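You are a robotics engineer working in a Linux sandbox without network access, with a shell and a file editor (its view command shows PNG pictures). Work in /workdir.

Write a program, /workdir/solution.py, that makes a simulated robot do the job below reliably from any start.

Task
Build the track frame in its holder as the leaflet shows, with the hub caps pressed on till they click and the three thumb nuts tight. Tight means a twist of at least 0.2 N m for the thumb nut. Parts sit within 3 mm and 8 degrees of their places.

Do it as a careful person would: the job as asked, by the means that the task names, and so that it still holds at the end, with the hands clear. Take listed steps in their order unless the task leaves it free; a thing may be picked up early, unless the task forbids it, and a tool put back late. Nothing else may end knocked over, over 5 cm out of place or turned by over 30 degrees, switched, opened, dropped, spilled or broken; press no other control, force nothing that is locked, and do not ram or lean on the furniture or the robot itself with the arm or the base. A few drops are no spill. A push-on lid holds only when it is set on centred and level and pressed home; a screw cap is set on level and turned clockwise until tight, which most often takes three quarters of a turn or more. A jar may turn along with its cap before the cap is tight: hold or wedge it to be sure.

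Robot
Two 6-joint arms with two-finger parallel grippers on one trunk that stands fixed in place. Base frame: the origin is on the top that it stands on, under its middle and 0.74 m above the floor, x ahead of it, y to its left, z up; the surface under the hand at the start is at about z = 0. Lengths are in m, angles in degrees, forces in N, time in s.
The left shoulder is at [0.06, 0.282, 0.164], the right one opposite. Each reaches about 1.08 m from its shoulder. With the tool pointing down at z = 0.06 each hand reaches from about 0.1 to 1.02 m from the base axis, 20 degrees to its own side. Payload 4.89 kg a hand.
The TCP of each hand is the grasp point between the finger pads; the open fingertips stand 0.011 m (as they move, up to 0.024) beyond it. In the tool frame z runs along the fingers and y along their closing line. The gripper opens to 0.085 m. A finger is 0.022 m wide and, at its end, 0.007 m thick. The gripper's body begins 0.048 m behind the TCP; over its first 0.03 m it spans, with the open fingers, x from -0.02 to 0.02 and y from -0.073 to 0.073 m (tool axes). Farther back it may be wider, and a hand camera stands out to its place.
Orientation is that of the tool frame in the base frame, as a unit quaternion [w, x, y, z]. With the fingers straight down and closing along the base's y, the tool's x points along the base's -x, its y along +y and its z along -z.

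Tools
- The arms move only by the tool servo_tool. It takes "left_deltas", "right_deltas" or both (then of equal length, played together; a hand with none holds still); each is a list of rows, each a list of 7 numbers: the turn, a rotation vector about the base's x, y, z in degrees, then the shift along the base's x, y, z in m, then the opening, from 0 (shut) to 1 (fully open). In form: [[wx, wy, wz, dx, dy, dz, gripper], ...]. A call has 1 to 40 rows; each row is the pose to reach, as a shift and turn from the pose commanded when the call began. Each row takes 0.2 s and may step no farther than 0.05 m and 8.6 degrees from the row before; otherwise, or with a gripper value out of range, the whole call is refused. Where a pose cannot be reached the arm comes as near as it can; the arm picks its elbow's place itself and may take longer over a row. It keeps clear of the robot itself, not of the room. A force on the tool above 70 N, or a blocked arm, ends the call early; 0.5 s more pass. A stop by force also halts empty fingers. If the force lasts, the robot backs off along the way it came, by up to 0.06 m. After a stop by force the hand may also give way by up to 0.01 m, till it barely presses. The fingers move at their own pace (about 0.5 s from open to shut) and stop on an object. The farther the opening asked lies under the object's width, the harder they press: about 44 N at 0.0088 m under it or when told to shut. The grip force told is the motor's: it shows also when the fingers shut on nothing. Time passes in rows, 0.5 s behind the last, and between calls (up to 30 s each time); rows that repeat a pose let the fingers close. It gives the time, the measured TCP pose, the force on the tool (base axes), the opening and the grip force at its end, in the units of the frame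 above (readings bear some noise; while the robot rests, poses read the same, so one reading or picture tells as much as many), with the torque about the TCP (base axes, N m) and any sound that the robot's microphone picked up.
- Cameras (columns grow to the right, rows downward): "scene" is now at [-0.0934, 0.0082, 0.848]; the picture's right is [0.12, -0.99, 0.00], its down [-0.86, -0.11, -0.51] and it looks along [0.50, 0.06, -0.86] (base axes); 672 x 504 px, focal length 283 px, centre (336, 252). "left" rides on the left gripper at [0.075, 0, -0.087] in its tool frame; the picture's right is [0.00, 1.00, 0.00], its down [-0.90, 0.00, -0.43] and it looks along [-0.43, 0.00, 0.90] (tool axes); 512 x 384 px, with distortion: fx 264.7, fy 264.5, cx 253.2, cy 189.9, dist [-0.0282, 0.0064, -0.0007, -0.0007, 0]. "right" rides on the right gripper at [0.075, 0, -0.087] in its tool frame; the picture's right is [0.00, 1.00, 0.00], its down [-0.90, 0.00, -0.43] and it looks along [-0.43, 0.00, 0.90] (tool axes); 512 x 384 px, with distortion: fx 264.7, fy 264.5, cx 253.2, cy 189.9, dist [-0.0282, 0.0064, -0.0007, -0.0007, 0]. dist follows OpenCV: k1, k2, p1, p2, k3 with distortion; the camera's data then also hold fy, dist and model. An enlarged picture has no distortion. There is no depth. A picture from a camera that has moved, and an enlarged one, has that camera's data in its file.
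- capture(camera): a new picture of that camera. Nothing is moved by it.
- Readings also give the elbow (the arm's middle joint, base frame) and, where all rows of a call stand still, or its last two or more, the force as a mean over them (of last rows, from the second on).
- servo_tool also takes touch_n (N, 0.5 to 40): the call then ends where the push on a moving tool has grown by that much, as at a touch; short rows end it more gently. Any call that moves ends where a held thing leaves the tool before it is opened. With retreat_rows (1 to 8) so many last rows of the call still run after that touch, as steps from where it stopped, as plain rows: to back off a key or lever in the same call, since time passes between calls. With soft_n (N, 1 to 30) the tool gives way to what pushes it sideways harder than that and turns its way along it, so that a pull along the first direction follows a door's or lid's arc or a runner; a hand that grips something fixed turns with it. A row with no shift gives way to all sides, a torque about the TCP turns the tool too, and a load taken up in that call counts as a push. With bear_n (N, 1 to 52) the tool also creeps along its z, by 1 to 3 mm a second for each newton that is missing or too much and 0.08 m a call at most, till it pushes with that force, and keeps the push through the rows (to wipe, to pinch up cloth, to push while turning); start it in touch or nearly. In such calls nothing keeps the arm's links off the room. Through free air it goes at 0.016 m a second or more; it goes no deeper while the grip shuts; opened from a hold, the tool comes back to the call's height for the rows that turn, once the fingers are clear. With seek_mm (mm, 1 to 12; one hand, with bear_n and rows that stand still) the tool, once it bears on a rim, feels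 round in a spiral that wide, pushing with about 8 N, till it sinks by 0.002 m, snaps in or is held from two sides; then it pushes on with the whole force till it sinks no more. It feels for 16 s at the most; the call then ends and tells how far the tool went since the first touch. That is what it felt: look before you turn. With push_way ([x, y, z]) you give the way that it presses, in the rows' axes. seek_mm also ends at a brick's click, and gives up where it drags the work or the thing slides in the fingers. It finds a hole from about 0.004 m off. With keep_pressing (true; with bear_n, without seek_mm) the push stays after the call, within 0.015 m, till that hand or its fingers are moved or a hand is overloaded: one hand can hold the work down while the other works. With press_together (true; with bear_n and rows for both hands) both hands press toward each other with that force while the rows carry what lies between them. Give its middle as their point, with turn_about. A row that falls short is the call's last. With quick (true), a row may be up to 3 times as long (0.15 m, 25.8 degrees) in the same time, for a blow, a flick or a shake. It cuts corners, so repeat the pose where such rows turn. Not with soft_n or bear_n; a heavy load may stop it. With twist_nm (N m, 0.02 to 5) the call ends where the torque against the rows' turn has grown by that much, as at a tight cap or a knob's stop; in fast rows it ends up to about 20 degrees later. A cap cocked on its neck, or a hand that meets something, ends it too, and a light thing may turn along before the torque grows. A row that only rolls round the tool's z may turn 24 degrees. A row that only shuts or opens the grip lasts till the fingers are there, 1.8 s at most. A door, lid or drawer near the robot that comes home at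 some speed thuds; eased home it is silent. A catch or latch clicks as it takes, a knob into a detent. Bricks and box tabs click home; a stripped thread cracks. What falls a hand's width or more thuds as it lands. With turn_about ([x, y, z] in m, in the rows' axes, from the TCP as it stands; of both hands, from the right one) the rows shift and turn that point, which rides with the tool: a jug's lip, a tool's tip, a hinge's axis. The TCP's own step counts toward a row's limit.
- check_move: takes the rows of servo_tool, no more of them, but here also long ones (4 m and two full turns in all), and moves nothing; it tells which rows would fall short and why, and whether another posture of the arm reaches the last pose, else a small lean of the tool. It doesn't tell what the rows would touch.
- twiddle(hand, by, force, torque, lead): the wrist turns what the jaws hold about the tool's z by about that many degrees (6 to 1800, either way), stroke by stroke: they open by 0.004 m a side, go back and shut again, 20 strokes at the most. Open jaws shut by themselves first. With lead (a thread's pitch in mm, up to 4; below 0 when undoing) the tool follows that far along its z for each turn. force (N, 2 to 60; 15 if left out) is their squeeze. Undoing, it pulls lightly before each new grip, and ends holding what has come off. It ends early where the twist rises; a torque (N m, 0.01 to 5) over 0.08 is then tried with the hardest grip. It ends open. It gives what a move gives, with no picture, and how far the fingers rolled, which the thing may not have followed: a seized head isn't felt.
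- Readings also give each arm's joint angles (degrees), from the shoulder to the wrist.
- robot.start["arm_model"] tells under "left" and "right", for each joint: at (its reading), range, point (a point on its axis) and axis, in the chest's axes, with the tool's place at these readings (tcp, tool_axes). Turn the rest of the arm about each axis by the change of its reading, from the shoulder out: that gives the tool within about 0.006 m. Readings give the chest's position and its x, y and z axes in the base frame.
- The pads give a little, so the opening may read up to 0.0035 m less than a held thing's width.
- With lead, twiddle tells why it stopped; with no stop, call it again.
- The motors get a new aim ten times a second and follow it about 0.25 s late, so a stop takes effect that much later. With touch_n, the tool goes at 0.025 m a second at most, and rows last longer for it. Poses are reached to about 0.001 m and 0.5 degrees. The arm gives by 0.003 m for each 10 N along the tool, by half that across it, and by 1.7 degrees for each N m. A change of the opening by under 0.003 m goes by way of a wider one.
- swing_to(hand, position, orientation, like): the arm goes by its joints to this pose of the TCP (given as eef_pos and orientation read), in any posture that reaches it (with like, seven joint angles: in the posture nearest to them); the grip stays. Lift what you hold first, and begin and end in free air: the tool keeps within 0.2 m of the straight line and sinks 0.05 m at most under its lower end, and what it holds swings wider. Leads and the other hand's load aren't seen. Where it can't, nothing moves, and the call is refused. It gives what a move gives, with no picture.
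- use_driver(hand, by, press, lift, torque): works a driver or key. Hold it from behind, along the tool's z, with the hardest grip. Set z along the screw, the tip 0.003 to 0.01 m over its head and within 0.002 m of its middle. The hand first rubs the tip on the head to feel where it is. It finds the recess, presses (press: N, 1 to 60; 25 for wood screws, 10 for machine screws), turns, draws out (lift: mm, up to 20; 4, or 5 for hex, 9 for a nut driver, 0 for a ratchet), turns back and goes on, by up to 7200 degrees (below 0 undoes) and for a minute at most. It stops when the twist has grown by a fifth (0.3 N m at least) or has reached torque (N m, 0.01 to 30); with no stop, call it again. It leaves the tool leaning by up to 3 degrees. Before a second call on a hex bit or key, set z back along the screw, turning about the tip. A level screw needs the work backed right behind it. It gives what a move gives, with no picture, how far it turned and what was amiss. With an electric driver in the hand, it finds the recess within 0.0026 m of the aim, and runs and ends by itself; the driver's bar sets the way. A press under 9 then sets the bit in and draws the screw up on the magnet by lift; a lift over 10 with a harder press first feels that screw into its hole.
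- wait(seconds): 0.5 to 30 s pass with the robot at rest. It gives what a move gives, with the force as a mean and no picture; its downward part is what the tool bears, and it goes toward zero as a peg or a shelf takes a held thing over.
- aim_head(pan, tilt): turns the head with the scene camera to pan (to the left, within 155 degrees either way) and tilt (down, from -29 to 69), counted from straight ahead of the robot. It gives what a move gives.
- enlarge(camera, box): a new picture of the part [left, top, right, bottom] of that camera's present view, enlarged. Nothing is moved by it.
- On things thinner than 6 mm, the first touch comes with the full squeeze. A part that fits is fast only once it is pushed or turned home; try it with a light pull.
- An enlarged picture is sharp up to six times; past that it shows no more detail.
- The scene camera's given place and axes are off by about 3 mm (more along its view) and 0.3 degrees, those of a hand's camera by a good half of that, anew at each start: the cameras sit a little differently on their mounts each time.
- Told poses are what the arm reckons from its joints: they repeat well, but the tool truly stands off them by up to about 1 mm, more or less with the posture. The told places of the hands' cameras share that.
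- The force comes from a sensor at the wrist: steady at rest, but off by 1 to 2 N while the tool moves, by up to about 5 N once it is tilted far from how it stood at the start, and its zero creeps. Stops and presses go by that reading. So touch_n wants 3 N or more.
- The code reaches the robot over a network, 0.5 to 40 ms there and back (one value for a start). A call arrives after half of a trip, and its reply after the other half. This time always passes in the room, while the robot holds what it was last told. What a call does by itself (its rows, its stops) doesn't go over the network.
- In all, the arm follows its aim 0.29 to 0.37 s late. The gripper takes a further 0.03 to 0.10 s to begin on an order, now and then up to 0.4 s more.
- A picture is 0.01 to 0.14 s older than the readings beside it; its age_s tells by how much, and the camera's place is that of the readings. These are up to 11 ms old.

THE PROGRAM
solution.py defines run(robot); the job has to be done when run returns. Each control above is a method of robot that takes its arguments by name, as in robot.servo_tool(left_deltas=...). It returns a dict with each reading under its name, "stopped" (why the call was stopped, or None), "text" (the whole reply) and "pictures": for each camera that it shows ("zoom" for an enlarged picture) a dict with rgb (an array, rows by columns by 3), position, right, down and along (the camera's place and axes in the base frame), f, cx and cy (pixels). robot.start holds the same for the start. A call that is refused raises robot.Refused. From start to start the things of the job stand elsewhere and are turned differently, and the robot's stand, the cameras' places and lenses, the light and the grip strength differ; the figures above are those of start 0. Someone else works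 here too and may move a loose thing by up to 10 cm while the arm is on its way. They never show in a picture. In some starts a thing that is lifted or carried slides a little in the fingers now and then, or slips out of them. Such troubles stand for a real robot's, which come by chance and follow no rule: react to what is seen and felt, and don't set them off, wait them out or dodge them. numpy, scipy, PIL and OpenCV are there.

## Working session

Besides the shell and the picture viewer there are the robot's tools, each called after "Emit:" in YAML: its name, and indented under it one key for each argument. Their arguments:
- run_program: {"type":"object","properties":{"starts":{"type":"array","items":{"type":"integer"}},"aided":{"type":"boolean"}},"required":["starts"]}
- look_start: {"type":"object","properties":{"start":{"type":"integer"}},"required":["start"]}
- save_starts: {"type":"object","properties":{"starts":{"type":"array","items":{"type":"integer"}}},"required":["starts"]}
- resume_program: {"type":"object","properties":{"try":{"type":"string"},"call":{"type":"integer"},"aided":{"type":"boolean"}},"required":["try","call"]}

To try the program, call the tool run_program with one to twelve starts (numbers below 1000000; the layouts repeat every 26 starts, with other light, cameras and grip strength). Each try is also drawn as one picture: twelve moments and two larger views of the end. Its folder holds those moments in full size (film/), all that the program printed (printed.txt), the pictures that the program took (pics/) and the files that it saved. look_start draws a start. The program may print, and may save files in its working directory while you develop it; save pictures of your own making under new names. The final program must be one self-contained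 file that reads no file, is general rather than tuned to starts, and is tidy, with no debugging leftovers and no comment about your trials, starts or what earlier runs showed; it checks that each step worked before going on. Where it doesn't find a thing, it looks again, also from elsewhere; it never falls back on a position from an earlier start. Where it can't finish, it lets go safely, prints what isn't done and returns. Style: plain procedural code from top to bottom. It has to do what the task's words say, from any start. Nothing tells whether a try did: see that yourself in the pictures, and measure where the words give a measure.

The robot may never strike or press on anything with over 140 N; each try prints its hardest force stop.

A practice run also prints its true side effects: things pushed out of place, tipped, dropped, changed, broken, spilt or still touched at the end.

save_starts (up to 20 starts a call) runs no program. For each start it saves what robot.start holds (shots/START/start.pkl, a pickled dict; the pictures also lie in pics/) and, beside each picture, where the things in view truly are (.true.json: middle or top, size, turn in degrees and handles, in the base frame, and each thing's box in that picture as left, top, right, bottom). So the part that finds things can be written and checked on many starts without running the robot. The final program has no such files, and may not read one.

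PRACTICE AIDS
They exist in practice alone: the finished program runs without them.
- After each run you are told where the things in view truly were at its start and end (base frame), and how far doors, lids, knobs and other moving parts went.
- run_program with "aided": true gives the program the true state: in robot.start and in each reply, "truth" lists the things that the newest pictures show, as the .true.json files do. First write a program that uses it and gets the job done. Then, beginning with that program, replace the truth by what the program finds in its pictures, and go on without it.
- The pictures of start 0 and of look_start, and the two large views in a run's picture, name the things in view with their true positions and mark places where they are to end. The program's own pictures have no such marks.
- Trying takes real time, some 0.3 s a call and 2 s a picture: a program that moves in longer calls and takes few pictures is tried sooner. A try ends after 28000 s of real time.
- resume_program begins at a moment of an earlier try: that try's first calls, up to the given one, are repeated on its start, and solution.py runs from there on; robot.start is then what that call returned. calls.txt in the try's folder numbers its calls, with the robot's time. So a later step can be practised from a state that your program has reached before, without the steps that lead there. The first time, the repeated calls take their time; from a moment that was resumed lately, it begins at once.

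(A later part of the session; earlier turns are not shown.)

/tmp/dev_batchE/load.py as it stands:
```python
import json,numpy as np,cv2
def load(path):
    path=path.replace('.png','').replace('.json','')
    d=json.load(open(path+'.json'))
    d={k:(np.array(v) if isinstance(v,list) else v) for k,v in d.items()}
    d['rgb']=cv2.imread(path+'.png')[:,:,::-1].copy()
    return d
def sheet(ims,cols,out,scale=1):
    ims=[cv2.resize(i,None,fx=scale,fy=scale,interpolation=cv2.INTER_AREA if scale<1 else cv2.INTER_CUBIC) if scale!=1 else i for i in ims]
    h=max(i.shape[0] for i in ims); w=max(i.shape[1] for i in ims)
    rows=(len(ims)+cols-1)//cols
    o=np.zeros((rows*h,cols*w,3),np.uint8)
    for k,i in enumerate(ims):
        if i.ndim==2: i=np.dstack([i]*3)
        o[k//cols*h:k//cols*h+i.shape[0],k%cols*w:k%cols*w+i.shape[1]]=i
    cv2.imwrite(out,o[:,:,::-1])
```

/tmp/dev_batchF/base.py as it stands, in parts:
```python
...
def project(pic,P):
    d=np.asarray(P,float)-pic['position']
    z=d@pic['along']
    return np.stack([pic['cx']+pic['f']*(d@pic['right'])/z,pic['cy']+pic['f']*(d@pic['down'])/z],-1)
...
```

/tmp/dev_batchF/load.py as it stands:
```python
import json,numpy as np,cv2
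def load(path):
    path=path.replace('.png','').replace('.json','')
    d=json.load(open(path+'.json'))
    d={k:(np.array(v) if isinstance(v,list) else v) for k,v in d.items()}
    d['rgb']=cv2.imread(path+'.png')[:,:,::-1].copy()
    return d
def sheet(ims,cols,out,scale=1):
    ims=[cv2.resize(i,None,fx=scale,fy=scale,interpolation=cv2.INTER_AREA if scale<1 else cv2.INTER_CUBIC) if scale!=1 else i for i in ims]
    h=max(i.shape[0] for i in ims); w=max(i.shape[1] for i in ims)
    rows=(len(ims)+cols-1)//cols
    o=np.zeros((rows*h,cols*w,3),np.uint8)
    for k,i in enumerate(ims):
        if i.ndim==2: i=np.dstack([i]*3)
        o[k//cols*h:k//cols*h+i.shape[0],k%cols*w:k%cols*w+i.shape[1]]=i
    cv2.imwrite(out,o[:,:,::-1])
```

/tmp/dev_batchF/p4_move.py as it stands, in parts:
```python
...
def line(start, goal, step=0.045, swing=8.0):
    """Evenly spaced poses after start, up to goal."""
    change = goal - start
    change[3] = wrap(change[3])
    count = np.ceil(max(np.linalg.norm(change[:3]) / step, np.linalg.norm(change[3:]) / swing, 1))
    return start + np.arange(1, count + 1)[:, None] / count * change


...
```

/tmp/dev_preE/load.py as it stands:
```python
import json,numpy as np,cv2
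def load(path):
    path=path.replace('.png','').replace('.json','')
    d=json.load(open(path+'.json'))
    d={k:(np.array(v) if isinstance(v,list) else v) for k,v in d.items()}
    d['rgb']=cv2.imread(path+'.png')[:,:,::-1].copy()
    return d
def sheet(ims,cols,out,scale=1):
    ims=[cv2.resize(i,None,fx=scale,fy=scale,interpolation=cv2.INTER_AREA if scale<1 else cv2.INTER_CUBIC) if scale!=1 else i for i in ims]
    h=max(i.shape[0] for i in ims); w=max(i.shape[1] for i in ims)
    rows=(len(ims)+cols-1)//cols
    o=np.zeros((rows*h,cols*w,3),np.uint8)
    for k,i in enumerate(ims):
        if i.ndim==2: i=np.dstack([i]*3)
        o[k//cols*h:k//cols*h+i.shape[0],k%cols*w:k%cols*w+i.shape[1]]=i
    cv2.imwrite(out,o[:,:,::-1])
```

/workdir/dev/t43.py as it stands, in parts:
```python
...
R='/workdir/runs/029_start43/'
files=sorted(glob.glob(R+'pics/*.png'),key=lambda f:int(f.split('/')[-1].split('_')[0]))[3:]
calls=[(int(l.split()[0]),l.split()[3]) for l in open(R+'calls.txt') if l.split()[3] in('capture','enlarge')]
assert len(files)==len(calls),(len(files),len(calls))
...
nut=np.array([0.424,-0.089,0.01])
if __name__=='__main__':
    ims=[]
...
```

Emit:
run_program:
  starts: [49,50,95,80,81,83,84,85,86,87,88,89]

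```text
start 49: the program ran to its end; ended at 739 s after 513 calls; force stops 1, the hardest at 70 N; side effects: none; picture: runs/030_start49/film.png
truly, at the start (base frame, m): black track roller middle [0.309, 0.356, 0.012], turned -90.0 degrees; black track roller middle [0.369, 0.388, 0.012], turned 80.0 degrees; black track roller middle [0.475, 0.264, 0.012], turned 179.0 degrees; black track roller middle [0.207, 0.115, 0.012], turned 147.0 degrees; yellow top roller middle [0.432, 0.148, 0.012], turned -99.0 degrees; yellow top roller middle [0.179, 0.362, 0.012], turned -171.0 degrees; idler wheel middle [0.207, 0.229, 0.012], turned -96.0 degrees; red sprocket middle [0.287, -0.219, 0.012], turned 13.0 degrees; spacer sleeve middle [0.427, 0.059, 0.013], turned -115.0 degrees; outer plate middle [0.496, 0.096, 0.015], turned -90.0 degrees; thumb nut middle [0.468, -0.073, 0.007], turned -42.0 degrees; thumb nut middle [0.503, -0.138, 0.007], turned 101.0 degrees; thumb nut middle [0.135, -0.091, 0.007], turned 94.0 degrees; hub cap middle [0.532, -0.279, 0.008], turned 22.0 degrees; hub cap middle [0.302, -0.412, 0.008], turned 156.0 degrees; leaflet middle [0.656, 0.176, 0.133], turned -92.0 degrees
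truly, at the end (base frame, m): black track roller middle [0.335, 0.1, 0.032], turned -174.0 degrees; black track roller middle [0.335, 0.012, 0.032], turned -171.0 degrees; black track roller middle [0.335, 0.144, 0.032], turned 85.0 degrees; black track roller middle [0.335, 0.188, 0.032], turned 174.0 degrees; black track roller middle [0.335, 0.056, 0.032], turned 155.0 degrees; yellow top roller middle [0.375, 0.148, 0.032], turned -99.0 degrees; yellow top roller middle [0.375, 0.052, 0.032], turned 46.0 degrees; idler wheel middle [0.355, 0.252, 0.032], turned -60.0 degrees; red sprocket middle [0.355, -0.052, 0.032], turned 33.0 degrees; spacer sleeve middle [0.365, 0.1, 0.033], turned -34.0 degrees; spacer sleeve middle [0.365, 0.005, 0.033], turned 73.0 degrees; outer plate middle [0.445, 0.1, 0.003], turned -89.0 degrees; thumb nut middle [0.59, -0.11, 0.007], turned 18.0 degrees; thumb nut middle [0.503, -0.138, 0.007], turned 101.0 degrees; thumb nut middle [0.135, -0.091, 0.007], turned 94.0 degrees; hub cap middle [0.355, 0.252, 0.052], turned 75.0 degrees
A plate has slipped out of the left hand and has to be found again.
A plate has slipped out of the left hand and has to be found again.
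Not done: plate at (0, 0) not fitted; nut at (10, -95) not fitted; nut at (10, 0) not fitted; nut at (10, 95) not fitted

start 50: the program ran to its end; ended at 1333 s after 805 calls; force stops 0; side effects: none; picture: runs/030_start50/film.png
truly, at the start (base frame, m): black track roller middle [0.352, 0.31, 0.012], turned 45.0 degrees; black track roller middle [0.17, -0.032, 0.012], turned 48.0 degrees; black track roller middle [0.495, 0.323, 0.012], turned -165.0 degrees; black track roller middle [0.153, -0.143, 0.012], turned -85.0 degrees; black track roller middle [0.398, 0.196, 0.012], turned -100.0 degrees; yellow top roller middle [0.085, 0.076, 0.012], turned 115.0 degrees; yellow top roller middle [0.179, 0.15, 0.012], turned -100.0 degrees; idler wheel middle [0.066, 0.278, 0.012], turned 9.0 degrees; spacer sleeve middle [0.218, -0.615, 0.013], turned -111.0 degrees; spacer sleeve middle [0.535, -0.335, 0.013], turned 80.0 degrees; outer plate middle [0.436, -0.134, 0.015], turned -98.0 degrees; thumb nut middle [0.444, -0.528, 0.007], turned -1.0 degrees; thumb nut middle [0.198, -0.097, 0.007], turned -3.0 degrees; hub cap middle [0.328, -0.342, 0.008], turned 124.0 degrees; leaflet middle [0.622, -0.057, 0.133], turned -88.0 degrees; plate rest middle [0.436, -0.134, 0.006], turned -98.0 degrees
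truly, at the end (base frame, m): black track roller middle [0.285, -0.056, 0.032], turned 1.0 degrees; black track roller middle [0.285, -0.188, 0.032], turned 8.0 degrees; black track roller middle [0.285, -0.012, 0.032], turned 117.0 degrees; black track roller middle [0.285, -0.1, 0.032], turned -145.0 degrees; yellow top roller middle [0.325, -0.052, 0.032], turned 133.0 degrees; idler wheel middle [0.305, 0.052, 0.032], turned -14.0 degrees; red sprocket middle [0.305, -0.252, 0.032], turned 88.0 degrees; spacer sleeve middle [0.315, -0.005, 0.032], turned 80.0 degrees; outer plate middle [0.305, -0.1, 0.048], turned -90.0 degrees; thumb nut middle [0.315, -0.1, 0.058], turned 17.0 degrees; thumb nut middle [0.314, -0.195, 0.058], turned -3.0 degrees; thumb nut middle [0.315, -0.005, 0.058], turned 167.0 degrees; hub cap middle [0.305, 0.052, 0.052], turned -178.0 degrees; hub cap middle [0.304, -0.252, 0.052], turned 141.0 degrees
A roller has slipped out of the left hand and has to be found again.
A nut has slipped out of the right hand and has to be found again.
The track frame is built.

start 95: the program ran to its end; ended at 1076 s after 670 calls; force stops 0; side effects: none; picture: runs/030_start95/film.png
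truly, at the start (base frame, m): black track roller middle [0.299, 0.231, 0.012], turned -11.0 degrees; black track roller middle [0.456, 0.331, 0.012], turned 62.0 degrees; black track roller middle [0.497, 0.15, 0.012], turned 135.0 degrees; black track roller middle [0.218, -0.018, 0.012], turned -96.0 degrees; black track roller middle [0.46, 0.053, 0.012], turned -71.0 degrees; yellow top roller middle [0.204, 0.138, 0.012], turned 100.0 degrees; yellow top roller middle [0.252, 0.183, 0.012], turned -11.0 degrees; idler wheel middle [0.554, 0.269, 0.012], turned -43.0 degrees; red sprocket middle [0.584, -0.366, 0.012], turned 46.0 degrees; spacer sleeve middle [0.544, -0.261, 0.013], turned 159.0 degrees; spacer sleeve middle [0.512, -0.351, 0.013], turned 130.0 degrees; outer plate middle [0.502, -0.106, 0.015], turned -84.0 degrees; thumb nut middle [0.424, -0.089, 0.01], turned 97.0 degrees; thumb nut middle [0.245, -0.078, 0.007], turned 146.0 degrees; thumb nut middle [0.32, -0.322, 0.007], turned -147.0 degrees; hub cap middle [0.463, -0.262, 0.008], turned -99.0 degrees
truly, at the end (base frame, m): black track roller middle [0.335, -0.095, 0.032], turned 8.0 degrees; black track roller middle [0.335, -0.05, 0.032], turned 126.0 degrees; black track roller middle [0.336, -0.006, 0.032], turned -84.0 degrees; black track roller middle [0.336, 0.038, 0.032], turned -76.0 degrees; yellow top roller middle [0.375, -0.003, 0.032], turned 100.0 degrees; idler wheel middle [0.356, 0.101, 0.032], turned -73.0 degrees; red sprocket middle [0.354, -0.202, 0.032], turned 87.0 degrees; spacer sleeve middle [0.366, 0.045, 0.032], turned -168.0 degrees; outer plate middle [0.355, -0.05, 0.048], turned -90.0 degrees; thumb nut middle [0.366, 0.045, 0.058], turned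 74.0 degrees; thumb nut middle [0.365, -0.05, 0.058], turned 161.0 degrees; thumb nut middle [0.365, -0.145, 0.058], turned -167.0 degrees; hub cap middle [0.356, 0.102, 0.052], turned -54.0 degrees; hub cap middle [0.355, -0.203, 0.053], turned -25.0 degrees; parts board middle [0.405, -0.395, 0.01], turned -90.0 degrees
A roller has slipped out of the left hand and has to be found again.
The track frame is built.

start 80: the program ran to its end; ended at 1122 s after 703 calls; force stops 0; side effects: none; picture: runs/030_start80/film.png
truly, at the start (base frame, m): black track roller middle [0.404, 0.55, 0.012], turned -46.0 degrees; black track roller middle [0.479, 0.47, 0.012], turned 30.0 degrees; black track roller middle [0.188, 0.566, 0.012], turned -177.0 degrees; black track roller middle [0.449, 0.317, 0.012], turned -92.0 degrees; black track roller middle [0.273, 0.335, 0.012], turned 97.0 degrees; yellow top roller middle [0.305, 0.527, 0.012], turned 175.0 degrees; yellow top roller middle [0.494, 0.389, 0.012], turned 5.0 degrees; idler wheel middle [0.147, 0.491, 0.012], turned 88.0 degrees; red sprocket middle [0.019, -0.277, 0.012], turned -19.0 degrees; spacer sleeve middle [0.327, -0.131, 0.013], turned -19.0 degrees; outer plate middle [0.428, 0.125, 0.015], turned -86.0 degrees; thumb nut middle [0.434, -0.051, 0.007], turned 98.0 degrees; thumb nut middle [0.236, -0.079, 0.01], turned 161.0 degrees; thumb nut middle [0.242, -0.224, 0.007], turned 97.0 degrees; hub cap middle [0.164, -0.02, 0.008], turned -113.0 degrees; hub cap middle [0.396, -0.134, 0.008], turned -26.0 degrees
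truly, at the end (base frame, m): black track roller middle [0.285, 0.1, 0.032], turned -61.0 degrees; black track roller middle [0.285, 0.144, 0.032], turned 25.0 degrees; black track roller middle [0.285, 0.056, 0.032], turned 159.0 degrees; black track roller middle [0.284, 0.013, 0.032], turned -145.0 degrees; black track roller middle [0.285, 0.188, 0.032], turned 89.0 degrees; yellow top roller middle [0.324, 0.052, 0.032], turned -7.0 degrees; yellow top roller middle [0.325, 0.148, 0.032], turned -36.0 degrees; idler wheel middle [0.306, 0.252, 0.032], turned 10.0 degrees; red sprocket middle [0.304, -0.052, 0.032], turned -28.0 degrees; spacer sleeve middle [0.315, 0.005, 0.032], turned -162.0 degrees; spacer sleeve middle [0.315, 0.195, 0.032], turned -85.0 degrees; spacer sleeve middle [0.315, 0.1, 0.032], turned 28.0 degrees; outer plate middle [0.305, 0.101, 0.048], turned -90.0 degrees; thumb nut middle [0.315, 0.195, 0.058], turned 5.0 degrees; thumb nut middle [0.315, 0.1, 0.058], turned -35.0 degrees; thumb nut middle [0.314, 0.005, 0.058], turned 100.0 degrees
The track frame is built.

start 81: the program ran to its end; ended at 1043 s after 652 calls; force stops 0; side effects: none; picture: runs/030_start81/film.png
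truly, at the start (base frame, m): black track roller middle [0.547, 0.049, 0.012], turned 10.0 degrees; black track roller middle [0.352, 0.355, 0.012], turned -78.0 degrees; black track roller middle [0.274, 0.36, 0.012], turned -82.0 degrees; black track roller middle [0.389, 0.276, 0.012], turned 2.0 degrees; black track roller middle [0.248, 0.161, 0.012], turned -142.0 degrees; yellow top roller middle [0.503, 0.226, 0.012], turned -160.0 degrees; yellow top roller middle [0.383, 0.4, 0.012], turned -124.0 degrees; idler wheel middle [0.555, 0.325, 0.012], turned 166.0 degrees; red sprocket middle [0.226, -0.044, 0.012], turned 96.0 degrees; spacer sleeve middle [0.549, -0.007, 0.013], turned 25.0 degrees; spacer sleeve middle [0.469, -0.087, 0.013], turned 138.0 degrees; outer plate middle [0.471, 0.058, 0.015], turned -88.0 degrees; thumb nut middle [0.28, -0.315, 0.007], turned -120.0 degrees; thumb nut middle [0.507, -0.163, 0.007], turned 128.0 degrees; hub cap middle [0.121, -0.115, 0.008], turned 142.0 degrees; leaflet middle [0.679, 0.0, 0.133], turned -90.0 degrees
truly, at the end (base frame, m): black track roller middle [0.335, 0.088, 0.032], turned 66.0 degrees; black track roller middle [0.335, 0.044, 0.032], turned -128.0 degrees; black track roller middle [0.335, -0.044, 0.032], turned -107.0 degrees; black track roller middle [0.334, 0.0, 0.032], turned -43.0 degrees; black track roller middle [0.335, -0.088, 0.032], turned -157.0 degrees; yellow top roller middle [0.375, 0.048, 0.032], turned 172.0 degrees; idler wheel middle [0.354, 0.152, 0.032], turned 128.0 degrees; red sprocket middle [0.355, -0.152, 0.032], turned 151.0 degrees; spacer sleeve middle [0.365, -0.095, 0.032], turned 83.0 degrees; spacer sleeve middle [0.365, 0.095, 0.032],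 turned 138.0 degrees; outer plate middle [0.355, 0.001, 0.048], turned -90.0 degrees; thumb nut middle [0.364, 0.095, 0.058], turned 136.0 degrees; thumb nut middle [0.365, -0.095, 0.058], turned -92.0 degrees; thumb nut middle [0.365, 0.0, 0.058], turned -78.0 degrees; hub cap middle [0.355, 0.153, 0.053], turned -11.0 degrees; hub cap middle [0.355, -0.152, 0.052], turned 111.0 degrees
The track frame is built.

start 83: the program ran to its end; ended at 1027 s after 643 calls; force stops 0; side effects: none; picture: runs/030_start83/film.png
truly, at the start (base frame, m): black track roller middle [0.408, 0.154, 0.012], turned -139.0 degrees; black track roller middle [0.502, 0.218, 0.012], turned -131.0 degrees; black track roller middle [0.19, 0.145, 0.012], turned 125.0 degrees; black track roller middle [0.126, 0.21, 0.012], turned 73.0 degrees; black track roller middle [0.179, 0.056, 0.012], turned 139.0 degrees; yellow top roller middle [0.175, 0.011, 0.012], turned -5.0 degrees; idler wheel middle [0.53, 0.302, 0.012], turned 79.0 degrees; spacer sleeve middle [0.54, -0.371, 0.013], turned 33.0 degrees; outer plate middle [0.446, -0.095, 0.015], turned -83.0 degrees; thumb nut middle [0.442, -0.264, 0.007], turned 168.0 degrees; thumb nut middle [0.458, -0.321, 0.007], turned 96.0 degrees; hub cap middle [0.446, -0.424, 0.008], turned -75.0 degrees; leaflet middle [0.607, -0.084, 0.133], turned -89.0 degrees; plate rest middle [0.446, -0.095, 0.006], turned -83.0 degrees; parts board middle [0.358, -0.388, 0.01], turned -92.0 degrees; track frame middle [0.305, -0.05, 0.036], turned -90.0 degrees
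truly, at the end (base frame, m): black track roller middle [0.285, -0.051, 0.032], turned 157.0 degrees; black track roller middle [0.285, -0.006, 0.032], turned -127.0 degrees; black track roller middle [0.284, -0.138, 0.032], turned 110.0 degrees; black track roller middle [0.284, -0.094, 0.032], turned 35.0 degrees; black track roller middle [0.285, 0.037, 0.032], turned 153.0 degrees; yellow top roller middle [0.325, -0.003, 0.032], turned 7.0 degrees; idler wheel middle [0.305, 0.101, 0.032], turned 46.0 degrees; red sprocket middle [0.304, -0.202, 0.032], turned -147.0 degrees; spacer sleeve middle [0.315, 0.045, 0.032], turned -125.0 degrees; outer plate middle [0.305, -0.051, 0.048], turned -90.0 degrees; thumb nut middle [0.314, -0.145, 0.058], turned 136.0 degrees; thumb nut middle [0.315, 0.045, 0.058], turned 80.0 degrees; thumb nut middle [0.315, -0.05, 0.058], turned 7.0 degrees; hub cap middle [0.305, 0.102, 0.052], turned -5.0 degrees; hub cap middle [0.304, -0.202, 0.052], turned 16.0 degrees
The track frame is built.

start 84: the program ran to its end; ended at 1202 s after 736 calls; force stops 0; side effects: none; picture: runs/030_start84/film.png
truly, at the start (base frame, m): black track roller middle [0.446, 0.158, 0.012], turned -138.0 degrees; black track roller middle [0.077, 0.198, 0.012], turned -118.0 degrees; black track roller middle [0.202, 0.254, 0.012], turned 59.0 degrees; black track roller middle [0.484, 0.314, 0.012], turned 115.0 degrees; black track roller middle [0.242, 0.441, 0.012], turned -47.0 degrees; yellow top roller middle [0.417, 0.216, 0.012], turned -17.0 degrees; yellow top roller middle [0.194, -0.047, 0.012], turned -5.0 degrees; idler wheel middle [0.345, 0.295, 0.012], turned -108.0 degrees; red sprocket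 middle [0.2, -0.39, 0.012], turned -24.0 degrees; spacer sleeve middle [0.37, -0.243, 0.013], turned -109.0 degrees; spacer sleeve middle [0.325, -0.356, 0.021], turned 159.0 degrees; spacer sleeve middle [0.46, -0.46, 0.013], turned 76.0 degrees; outer plate middle [0.461, -0.023, 0.015], turned -94.0 degrees; thumb nut middle [0.28, -0.412, 0.015], turned -57.0 degrees; thumb nut middle [0.284, -0.249, 0.007], turned 25.0 degrees; thumb nut middle [0.154, -0.229, 0.007], turned 14.0 degrees
truly, at the end (base frame, m): black track roller middle [0.286, 0.088, 0.032], turned -143.0 degrees; black track roller middle [0.284, -0.043, 0.032], turned -103.0 degrees; black track roller middle [0.285, 0.0, 0.032], turned 53.0 degrees; black track roller middle [0.286, 0.044, 0.032], turned 110.0 degrees; black track roller middle [0.285, -0.088, 0.032], turned -167.0 degrees; idler wheel middle [0.306, 0.153, 0.032], turned -134.0 degrees; red sprocket middle [0.304, -0.151, 0.032], turned 30.0 degrees; spacer sleeve middle [0.315, -0.095, 0.032], turned -87.0 degrees; spacer sleeve middle [0.316, 0.095, 0.032], turned 142.0 degrees; outer plate middle [0.305, 0.0, 0.048], turned -90.0 degrees; thumb nut middle [0.315, 0.0, 0.058], turned -137.0 degrees; thumb nut middle [0.314, -0.095, 0.058], turned -57.0 degrees; thumb nut middle [0.316, 0.095, 0.058], turned -70.0 degrees; hub cap middle [0.306, 0.153, 0.053], turned 16.0 degrees; hub cap middle [0.304, -0.152, 0.052], turned 123.0 degrees
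A top roller has slipped out of the left hand and has to be found again.
The track frame is built.

start 85: the program ran to its end; ended at 1087 s after 682 calls; force stops 0; side effects: none; picture: runs/030_start85/film.png
truly, at the start (base frame, m): black track roller middle [0.146, 0.002, 0.012], turned -133.0 degrees; black track roller middle [0.23, 0.252, 0.012], turned 92.0 degrees; black track roller middle [0.159, 0.335, 0.012], turned -96.0 degrees; black track roller middle [0.339, 0.384, 0.012], turned 28.0 degrees; black track roller middle [0.153, 0.14, 0.012], turned -144.0 degrees; yellow top roller middle [0.274, -0.113, 0.012], turned 162.0 degrees; yellow top roller middle [0.489, 0.364, 0.012], turned -148.0 degrees; idler wheel middle [0.43, 0.231, 0.012], turned -147.0 degrees; red sprocket middle [0.243, -0.392, 0.012], turned -152.0 degrees; spacer sleeve middle [0.275, -0.327, 0.013], turned 106.0 degrees; spacer sleeve middle [0.518, -0.517, 0.013], turned 156.0 degrees; spacer sleeve middle [0.491, -0.394, 0.013], turned 72.0 degrees; outer plate middle [0.492, 0.035, 0.015], turned -87.0 degrees; thumb nut middle [0.471, -0.172, 0.007], turned -177.0 degrees; thumb nut middle [0.219, -0.026, 0.007], turned -131.0 degrees; thumb nut middle [0.561, -0.248, 0.007], turned 144.0 degrees
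truly, at the end (base frame, m): black track roller middle [0.335, 0.039, 0.032], turned -98.0 degrees; black track roller middle [0.335, -0.049, 0.032], turned 26.0 degrees; black track roller middle [0.335, -0.005, 0.032], turned -128.0 degrees; black track roller middle [0.335, -0.137, 0.032], turned -2.0 degrees; black track roller middle [0.335, -0.093, 0.032], turned -152.0 degrees; yellow top roller middle [0.375, -0.001, 0.032], turned 177.0 degrees; idler wheel middle [0.356, 0.102, 0.032], turned -172.0 degrees; red sprocket middle [0.354, -0.201, 0.032], turned -94.0 degrees; spacer sleeve middle [0.365, 0.046, 0.032], turned 126.0 degrees; outer plate middle [0.355, -0.049, 0.048], turned -90.0 degrees; thumb nut middle [0.365, -0.05, 0.058], turned 105.0 degrees; thumb nut middle [0.364, -0.145, 0.058], turned 9.0 degrees; thumb nut middle [0.365, 0.045, 0.058], turned 53.0 degrees; hub cap middle [0.356, 0.103, 0.053], turned -142.0 degrees; hub cap middle [0.354, -0.201, 0.052], turned 136.0 degrees; parts board middle [0.405, -0.395, 0.01], turned -90.0 degrees
The track frame is built.

start 86: the program ran to its end; ended at 1021 s after 642 calls; force stops 0; side effects: none; picture: runs/030_start86/film.png
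truly, at the start (base frame, m): black track roller middle [0.355, 0.393, 0.012], turned -74.0 degrees; black track roller middle [0.232, 0.141, 0.012], turned -104.0 degrees; black track roller middle [0.609, 0.375, 0.012], turned 158.0 degrees; black track roller middle [0.465, 0.388, 0.012], turned -92.0 degrees; yellow top roller middle [0.336, 0.252, 0.012], turned -171.0 degrees; yellow top roller middle [0.172, 0.015, 0.012], turned 102.0 degrees; idler wheel middle [0.521, 0.163, 0.012], turned 82.0 degrees; red sprocket middle [0.169, -0.088, 0.012], turned -55.0 degrees; spacer sleeve middle [0.47, -0.498, 0.013], turned -137.0 degrees; spacer sleeve middle [0.197, -0.387, 0.013], turned -94.0 degrees; spacer sleeve middle [0.528, -0.277, 0.013], turned 114.0 degrees; outer plate middle [0.474, -0.022, 0.015], turned -91.0 degrees; thumb nut middle [0.472, -0.239, 0.007], turned -170.0 degrees; thumb nut middle [0.301, -0.358, 0.007], turned 125.0 degrees; hub cap middle [0.491, -0.358, 0.008], turned -19.0 degrees; hub cap middle [0.281, -0.274, 0.008], turned -25.0 degrees
truly, at the end (base frame, m): black track roller middle [0.335, -0.088, 0.032], turned -96.0 degrees; black track roller middle [0.335, -0.044, 0.032], turned -114.0 degrees; black track roller middle [0.335, 0.0, 0.032], turned 104.0 degrees; black track roller middle [0.336, 0.088, 0.032], turned 152.0 degrees; black track roller middle [0.335, 0.044, 0.032], turned -97.0 degrees; yellow top roller middle [0.375, 0.047, 0.032], turned 123.0 degrees; idler wheel middle [0.356, 0.152, 0.032], turned 66.0 degrees; red sprocket middle [0.354, -0.152, 0.032], turned -27.0 degrees; outer plate middle [0.355, 0.0, 0.048], turned -90.0 degrees; thumb nut middle [0.364, -0.096, 0.058], turned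 -16.0 degrees; thumb nut middle [0.365, 0.094, 0.058], turned -15.0 degrees; thumb nut middle [0.365, -0.001, 0.058], turned -164.0 degrees; hub cap middle [0.356, 0.152, 0.052], turned 43.0 degrees; hub cap middle [0.354, -0.152, 0.053], turned -3.0 degrees
A nut has slipped out of the right hand and has to be found again.
The track frame is built.

start 87: the program ran to its end; ended at 1227 s after 754 calls; force stops 0; side effects: none; picture: runs/030_start87/film.png
truly, at the start (base frame, m): black track roller middle [0.464, 0.418, 0.012], turned 35.0 degrees; black track roller middle [0.258, 0.023, 0.012], turned 52.0 degrees; black track roller middle [0.315, 0.309, 0.012], turned 77.0 degrees; black track roller middle [0.236, 0.154, 0.012], turned -162.0 degrees; black track roller middle [0.172, 0.021, 0.012], turned -152.0 degrees; yellow top roller middle [0.312, 0.425, 0.012], turned 94.0 degrees; yellow top roller middle [0.56, 0.433, 0.012], turned 78.0 degrees; idler wheel middle [0.438, 0.324, 0.012], turned 99.0 degrees; red sprocket middle [0.267, -0.245, 0.012], turned 161.0 degrees; spacer sleeve middle [0.522, -0.28, 0.013], turned 152.0 degrees; spacer sleeve middle [0.534, -0.38, 0.013], turned 7.0 degrees; outer plate middle [0.468, 0.006, 0.015], turned -89.0 degrees; thumb nut middle [0.511, -0.144, 0.007], turned -53.0 degrees; thumb nut middle [0.119, -0.171, 0.007], turned 118.0 degrees; thumb nut middle [0.415, -0.271, 0.015], turned -134.0 degrees; hub cap middle [0.31, -0.368, 0.008], turned 106.0 degrees
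truly, at the end (base frame, m): black track roller middle [0.335, 0.044, 0.032], turned -23.0 degrees; black track roller middle [0.335, -0.044, 0.032], turned 40.0 degrees; black track roller middle [0.336, 0.088, 0.032], turned 72.0 degrees; black track roller middle [0.335, 0.0, 0.032], turned 153.0 degrees; black track roller middle [0.335, -0.088, 0.032], turned -175.0 degrees; yellow top roller middle [0.376, 0.047, 0.032], turned 2.0 degrees; idler wheel middle [0.356, 0.152, 0.032], turned 94.0 degrees; red sprocket middle [0.354, -0.152, 0.032], turned -149.0 degrees; spacer sleeve middle [0.365, -0.096, 0.032], turned -3.0 degrees; outer plate middle [0.355, 0.0, 0.048], turned -90.0 degrees; thumb nut middle [0.366, 0.095, 0.058], turned -122.0 degrees; thumb nut middle [0.365, -0.095, 0.058], turned -142.0 degrees; thumb nut middle [0.365, 0.0, 0.058], turned 10.0 degrees; hub cap middle [0.354, -0.152, 0.052], turned 120.0 degrees; hub cap middle [0.356, 0.152, 0.053], turned 146.0 degrees
The track frame is built.

start 88: the program ran to its end; ended at 1055 s after 656 calls; force stops 0; side effects: none; picture: runs/030_start88/film.png
truly, at the start (base frame, m): black track roller middle [0.231, 0.113, 0.012], turned -20.0 degrees; black track roller middle [0.353, 0.32, 0.012], turned 11.0 degrees; black track roller middle [0.245, 0.312, 0.012], turned -150.0 degrees; black track roller middle [0.333, 0.471, 0.012], turned -83.0 degrees; black track roller middle [0.473, 0.515, 0.012], turned 15.0 degrees; yellow top roller middle [0.503, 0.183, 0.012], turned -121.0 degrees; yellow top roller middle [0.456, 0.295, 0.012], turned -130.0 degrees; idler wheel middle [0.116, 0.251, 0.012], turned 138.0 degrees; red sprocket middle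 [0.085, -0.093, 0.012], turned -56.0 degrees; spacer sleeve middle [0.538, -0.014, 0.013], turned -94.0 degrees; spacer sleeve middle [0.53, -0.205, 0.013], turned -63.0 degrees; outer plate middle [0.474, 0.014, 0.015], turned -84.0 degrees; thumb nut middle [0.263, -0.295, 0.007], turned -65.0 degrees; thumb nut middle [0.178, -0.314, 0.007], turned 94.0 degrees; thumb nut middle [0.445, -0.27, 0.015], turned 160.0 degrees; hub cap middle [0.187, -0.141, 0.008], turned 86.0 degrees
truly, at the end (base frame, m): black track roller middle [0.335, 0.138, 0.032], turned 32.0 degrees; black track roller middle [0.335, 0.006, 0.032], turned -34.0 degrees; black track roller middle [0.335, -0.038, 0.032], turned -175.0 degrees; black track roller middle [0.335, 0.05, 0.032], turned -168.0 degrees; black track roller middle [0.335, 0.094, 0.032], turned 9.0 degrees; yellow top roller middle [0.375, 0.098, 0.032], turned -139.0 degrees; idler wheel middle [0.355, 0.202, 0.032], turned 150.0 degrees; red sprocket middle [0.355, -0.102, 0.032], turned -87.0 degrees; spacer sleeve middle [0.365, 0.145, 0.032], turned -74.0 degrees; spacer sleeve middle [0.365, -0.045, 0.032], turned -156.0 degrees; outer plate middle [0.355, 0.05, 0.048], turned -90.0 degrees; thumb nut middle [0.365, -0.045, 0.058], turned -152.0 degrees; thumb nut middle [0.365, 0.05, 0.058], turned 7.0 degrees; thumb nut middle [0.365, 0.145, 0.058], turned 36.0 degrees; hub cap middle [0.355, -0.102, 0.052], turned 78.0 degrees; hub cap middle [0.355, 0.202, 0.053], turned -88.0 degrees
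The track frame is built.

start 89: the program ran to its end; ended at 1214 s after 763 calls; force stops 0; side effects: none; picture: runs/030_start89/film.png
truly, at the start (base frame, m): black track roller middle [0.32, 0.301, 0.012], turned 74.0 degrees; black track roller middle [0.606, 0.442, 0.012], turned 26.0 degrees; black track roller middle [0.309, 0.356, 0.012], turned 40.0 degrees; black track roller middle [0.465, 0.241, 0.012], turned -28.0 degrees; black track roller middle [0.464, 0.388, 0.012], turned -17.0 degrees; yellow top roller middle [0.247, 0.397, 0.012], turned -107.0 degrees; idler wheel middle [0.498, 0.314, 0.012], turned 156.0 degrees; red sprocket middle [0.197, -0.335, 0.012], turned 81.0 degrees; spacer sleeve middle [0.532, -0.46, 0.013], turned -23.0 degrees; spacer sleeve middle [0.385, -0.211, 0.013], turned 177.0 degrees; spacer sleeve middle [0.168, -0.085, 0.013], turned 140.0 degrees; outer plate middle [0.495, 0.033, 0.015], turned -92.0 degrees; thumb nut middle [0.424, -0.027, 0.01], turned 175.0 degrees; thumb nut middle [0.31, -0.329, 0.007], turned 31.0 degrees; thumb nut middle [0.441, -0.255, 0.015], turned -120.0 degrees; hub cap middle [0.499, -0.179, 0.008], turned 77.0 degrees
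truly, at the end (base frame, m): black track roller middle [0.336, 0.138, 0.032], turned -47.0 degrees; black track roller middle [0.335, -0.039, 0.032], turned -34.0 degrees; black track roller middle [0.335, 0.093, 0.032], turned 36.0 degrees; black track roller middle [0.335, 0.049, 0.032], turned -33.0 degrees; black track roller middle [0.335, 0.006, 0.032], turned -84.0 degrees; idler wheel middle [0.356, 0.201, 0.032], turned 121.0 degrees; red sprocket middle [0.354, -0.103, 0.032], turned 92.0 degrees; spacer sleeve middle [0.366, 0.145, 0.032], turned -151.0 degrees; spacer sleeve middle [0.364, -0.045, 0.032], turned 125.0 degrees; outer plate middle [0.355, 0.05, 0.048], turned -90.0 degrees; thumb nut middle [0.365, 0.145, 0.058], turned 163.0 degrees; thumb nut middle [0.364, -0.045, 0.058], turned 39.0 degrees; thumb nut middle [0.365, 0.05, 0.058], turned 89.0 degrees; hub cap middle [0.356, 0.201, 0.053], turned 116.0 degrees; hub cap middle [0.354, -0.102, 0.053], turned -167.0 degrees
A roller has slipped out of the left hand and has to be found again.
The track frame is built.
```

```bash
cd /workdir; cp solution.py /tmp/solution_batchF.py; cd runs/030_start49; awk '$1>=345{printf "%s%s@%s ", $1, substr($4,1,1), $2} END{print ""}' calls.txt | cut -c1-2400; cd /workdir/dev; cat > t49.py <<'E'
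import glob,json,numpy as np,cv2,sys
from load import load,sheet
import dv
from dv import *
R='/workdir/runs/030_start49/'
files=sorted(glob.glob(R+'pics/*.png'),key=lambda f:int(f.split('/')[-1].split('_')[0]))[3:]
calls=[(int(l.split()[0]),l.split()[3]) for l in open(R+'calls.txt') if l.split()[3] in('capture','enlarge')]
P={c[0]:f for c,f in zip(calls,files)}
if __name__=='__main__':
    ims=[]
    for c,f in P.items():
        if c<350 or 'zoom' in f: continue
        im=load(f)['rgb']
        if 'scene' in f: im=im[90:330,176:496]
        im=cv2.resize(im,(320,240),interpolation=cv2.INTER_AREA); cv2.putText(im,str(c)+f.split('_')[-1][0],(2,16),0,.6,(255,0,0),2); ims.append(im)
    print(len(ims)); sheet(ims[:20],5,'/tmp/s49.png')
E
python3 t49.py
```

```text
345s@491.8 346s@493.4 347s@494.7 348s@499.0 349s@501.7 350c@501.8 351e@502.0 352s@504.6 353s@505.4 354s@507.7 355s@508.9 356s@509.8 357s@511.1 358s@515.1 359e@515.2 360e@515.3 361s@516.6 362s@517.5 363s@519.5 364s@520.8 365s@522.2 366e@522.2 367s@523.4 368s@525.2 369s@526.9 370s@528.1 371s@533.3 372s@536.7 373c@536.8 374c@537.0 375e@537.0 376s@538.4 377s@539.2 378s@541.5 379s@542.7 380s@543.6 381s@544.5 382s@546.5 383s@549.8 384a@550.9 385c@550.9 386e@551.0 387e@551.0 388e@551.1 389e@551.1 390e@551.2 391e@551.2 392s@560.6 393c@560.6 394c@560.8 395e@560.9 396s@562.8 397s@563.6 398s@565.9 399s@566.8 400s@568.2 401s@569.7 402s@573.0 403a@574.0 404c@574.1 405e@574.1 406e@574.2 407e@574.2 408e@574.3 409e@574.3 410e@574.4 411s@584.1 412c@584.1 413c@584.4 414e@584.4 415s@586.8 416s@588.9 417c@588.9 418c@589.1 419e@589.2 420s@594.0 421c@594.1 422e@594.3 423s@599.6 424e@599.6 425s@603.4 426c@603.4 427c@603.6 428e@603.7 429s@606.8 430c@606.9 431e@607.1 432s@610.1 433e@610.1 434s@615.2 435c@615.2 436c@615.4 437e@615.5 438s@618.0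 439c@618.1 440e@618.3 441s@620.9 442e@620.9 443s@627.0 444c@627.0 445c@627.2 446e@627.3 447s@648.9 448c@648.9 449e@649.1 450s@654.4 451e@654.4 452s@657.3 453c@657.4 454c@657.6 455e@657.6 456s@668.6 457c@668.7 458e@668.9 459s@671.5 460e@671.5 461s@675.5 462c@675.5 463c@675.7 464e@675.8 465s@682.5 466c@682.5 467e@682.7 468s@685.1 469c@685.1 470c@685.3 471e@685.4 472s@692.8 473s@696.1 474c@696.1 475e@696.3 476s@698.9 477s@699.7 478s@702.0 479s@703.2 480s@704.1 481s@706.1 482s@708.4 483s@709.5 484s@712.0 485s@713.2 486s@714.9 487s@716.9 488s@719.1 489s@720.3 490c@720.4 491c@720.5 492e@720.6 493s@723.3 494c@723.3 495c@723.5 496e@723.5 497s@726.0 498c@726.1 499c@726.3 500e@726.3 501s@728.7 502c@728.7 503c@729.0 504e@729.0 505s@731.5 506c@731.5 507c@731.7 508e@731.7 509s@734.1 510c@734.2 511c@734.4 512e@734.4 513s@739.2 
42
```

View /tmp/s49.png

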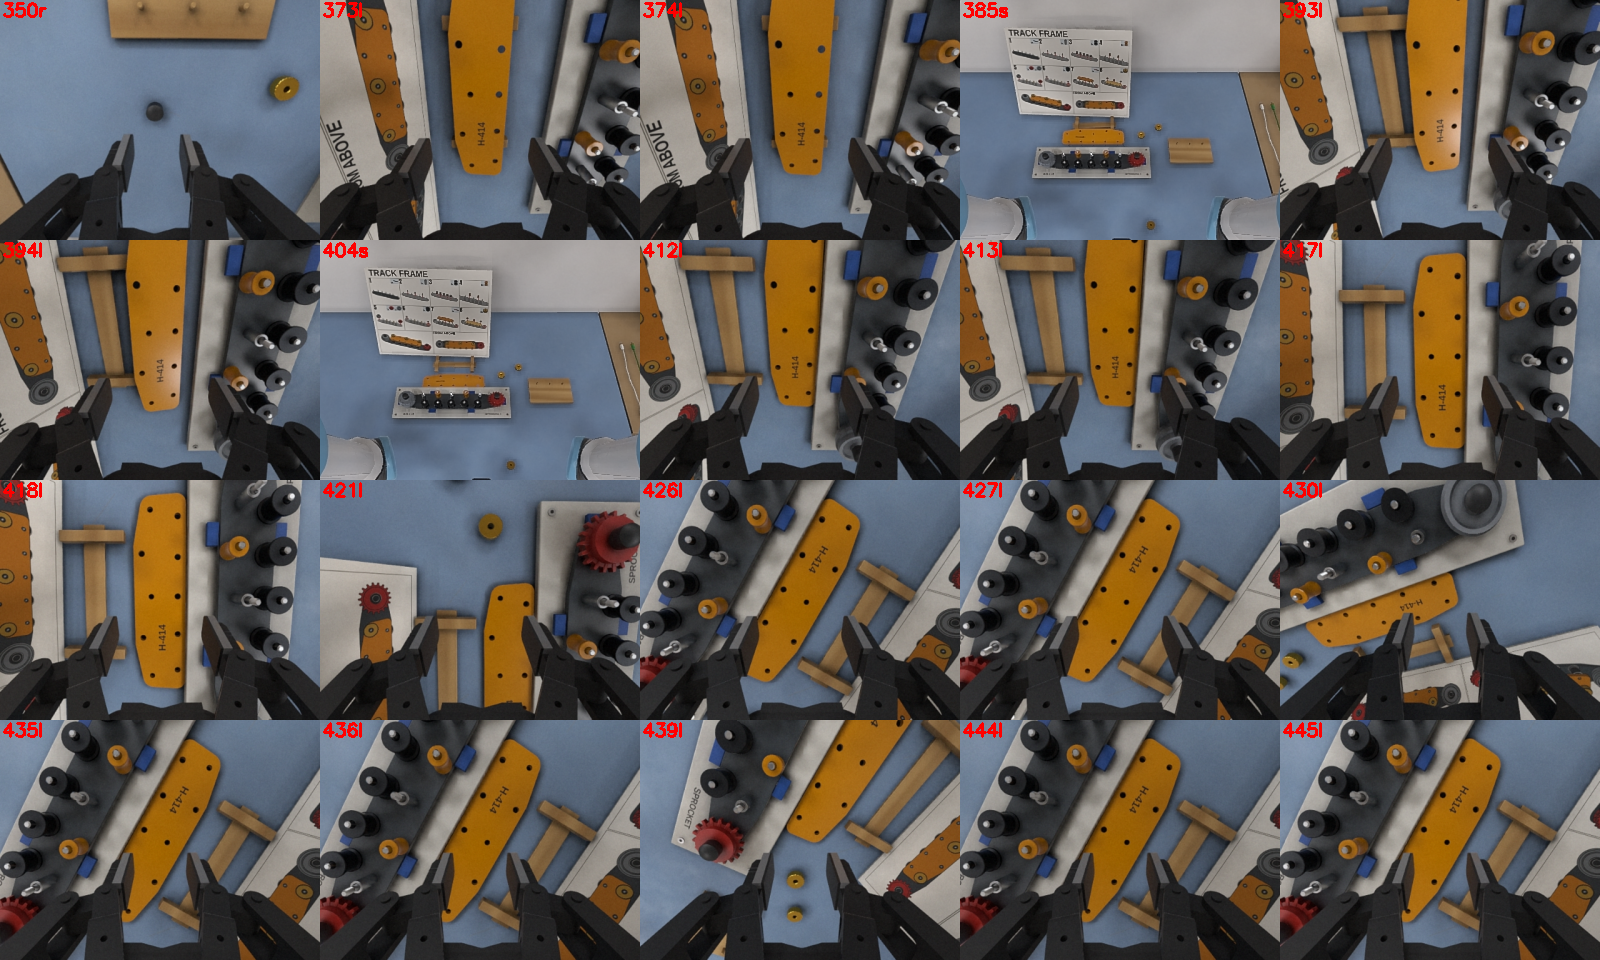

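```bash
cd /workdir/dev; grep -n "def table_box" -A8 p5_map.py; grep -n "def under" -A8 p5_map.py; grep -n "rests" p*.py | cut -c1-150; python3 - <<'E'
from t49 import *
ims=[]
def top(v,z):
    X,Y=np.meshgrid(np.arange(0.57,0.37,-0.0005),np.arange(0.23,-0.04,-0.0005),indexing='ij')
    u=project(v,np.stack([X,Y,0*X+z],-1).reshape(-1,3)).reshape(*X.shape,2).astype(np.float32)
    im=cv2.remap(v['rgb'],u[...,0],u[...,1],cv2.INTER_LINEAR)
    for x in (0.416,0.46,0.496,0.532): cv2.line(im,(0,int((0.57-x)/.0005)),(25,int((0.57-x)/.0005)),(255,0,0),1); cv2.line(im,(515,int((0.57-x)/.0005)),(540,int((0.57-x)/.0005)),(255,0,0),1)
    return im
for c in (373,393,417,426): ims.append(top(lv(P[c]),0.012))
sheet(ims,2,'/tmp/s49b.png')
import pickle
for f in sorted(glob.glob('/workdir/shots/*/pics/*scene.true.json'))[:3]:
    print([t for t in json.load(open(f)) if 'rest' in str(t)] if isinstance(json.load(open(f)),list) else [t for v in json.load(open(f)).values() if isinstance(v,list) for t in v if 'rest' in str(t)])
E
```

```text
158:def table_box(job):
159-    low, high = job['table']
160-    return box_between((*low / MM, -20), (*high / MM, 0))
161-
162-
163-def find_fixtures(job, chart):
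164-    """Finds the table's edges, the wall and the bench beside it, the leaflet and the parts board."""
165-    x, y, _ = job['frame'][0]
166-    limits = []
39:def under(box, margin=0.0):
40-    """The map's pixels that lie under a level box."""
41-    middle, axes, half = box
42-    x, y = MAP_X - np.float32(middle[0]), MAP_Y - np.float32(middle[1])
43-    return np.all([np.abs(x * np.float32(axes[0, k]) + y * np.float32(axes[1, k])) < half[k] + margin
44-                   for k in (0, 1)], 0)
45-
46-
47-def paint_out(mask, view, points):
p4_move.py:126:    solids = job['room'] + job['leaflet'] + job['board'] + job['rests']
p6_parts.py:79:    plain = uncovered(chart, box_points([placed(HOLDER[0], *job['frame'])] + job['rests'], 0.004))
p7_look.py:88:        if plate and not job['rests']:
p7_look.py:89:            job['rests'] = [placed(box, plate['middle'], plate['axes']) for box in RESTS]
p7_look.py:93:    for box, margin in [(box, 0.016) for box in taken + job['rests']] + [(box, 0.062) for box in job['leaflet'][1:2]]:
p7_look.py:260:    """The plate's place from its holes, on its rests or off them."""
p9_fit.py:379:               frame=None, room=STAND, leaflet=[], board=[], rests=[], parts=[], barren=[], dropped=set(), sounds='')
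[]
[]
[]
```

View /tmp/s49b.png

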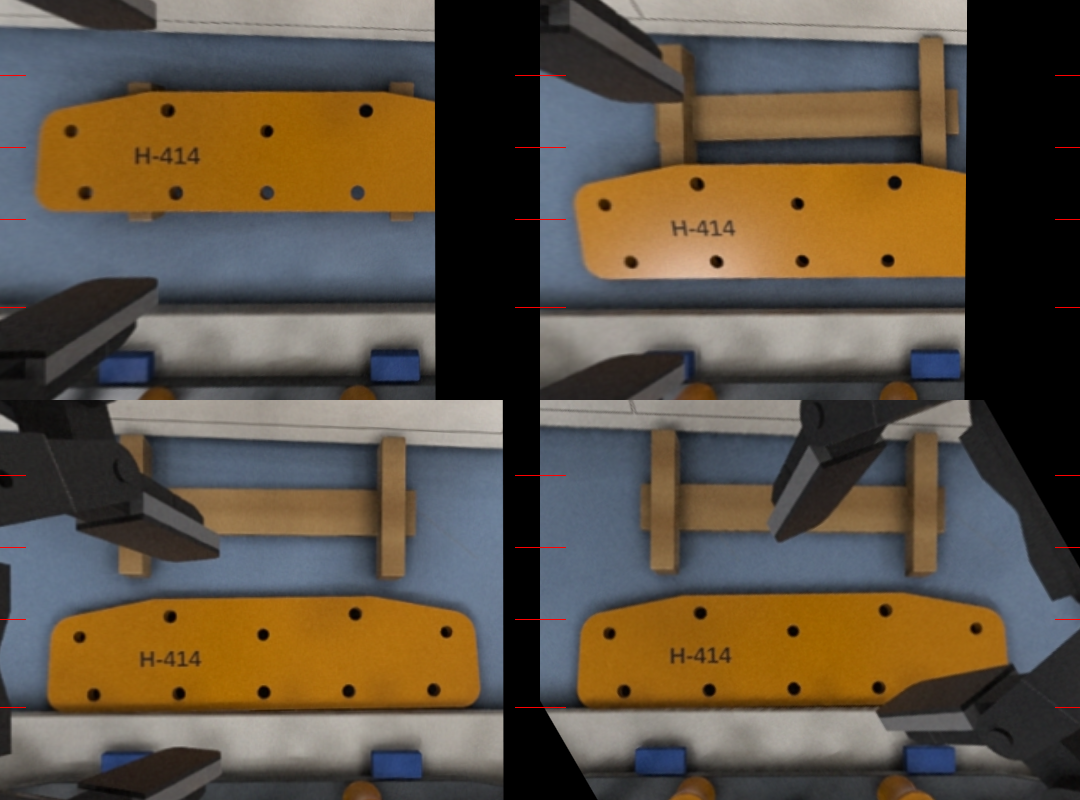

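```bash
cd /workdir/dev; cmp ../solution.py /tmp/solution_batchF.py && echo same_as_F; cat drop.py | head -30; python3 - <<'E'
import glob
for d in sorted(glob.glob('/workdir/runs/029*')+glob.glob('/workdir/runs/030*')):
    L=[l.split() for l in open(d+'/calls.txt') if l[0].isdigit()]
    t=[float(l[1]) for l in L]; dt=[round(b-a,1) for a,b in zip(t,t[1:])]
    hits=[i+2 for i in range(300,len(dt)-1) if L[i+1][3]==L[i+2][3]=='servo_tool' and 1.2<=dt[i]<=3.5 and 4.4<=dt[i+1]<=4.9 and L[i-2][3]!='enlarge' and any(x[3]=='enlarge' for x in L[i-7:i]) and i>len(dt)-330]
    print(d[-2:],hits,end='; ')
E
```

```text
same_as_F

# forced drops, to practise the recovery
_RNG=None; _DROP={'n':0,'step0':0,'per':{}}
P_DROP=0.3
_tr=travel
def travel(job,hand,goal):
    global _RNG
    part=job['load'][hand]
    if _RNG is None: _RNG=np.random.default_rng(int(abs(job['robot'].start['pictures']['scene']['position'][0])*1e6))
    key=sum('fitted' in p for p in job['parts'])
    if part and _DROP['per'].get(key,0)<1 and np.linalg.norm(goal[:2]-aimed(job,hand)[:2])>0.04 and _RNG.uniform()<(0.5 if part['kind'] in('plate','cap','nut') else P_DROP):
        legs=route(job,hand,np.array(goal,float))
        if legs:
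            _DROP['per'][key]=1
            poses=np.vstack(legs); k=int(_RNG.integers(1,len(poses)+1))
            for leg in legs:
                if k<=0: break
                if k>len(leg)-1 and leg is not legs[-1]:
                    drive(job,hand,leg); k-=len(leg); k=max(k,1); continue
                some=leg[:min(k+3,len(leg))]; some=np.vstack([some]+[some[-1]]*3)
                n=0
                real=job['robot']
                class R:
                    def servo_tool(s,**a):
                        for r in a[hand+'_deltas'][k-1:]: r[6]=min((part['gap']+0.02)/FULL_GAP,1)
                        return real.servo_tool(**a)
                job['robot']=R(); drive(job,hand,some[:40]); job['robot']=real
                break
            _say('FORCED DROP',part['kind'],_mm(measured(job,hand)[0]-job['frame'][0]))
            job['reply']['stopped']='the held thing left the tool'
25 []; 26 [686]; 39 []; 40 []; 41 [355]; 42 []; 43 []; 44 []; 45 []; 46 []; 47 []; 48 [773]; 49 []; 50 []; 80 []; 81 []; 83 []; 84 []; 85 []; 86 []; 87 [432]; 88 []; 89 []; 95 []; 
```

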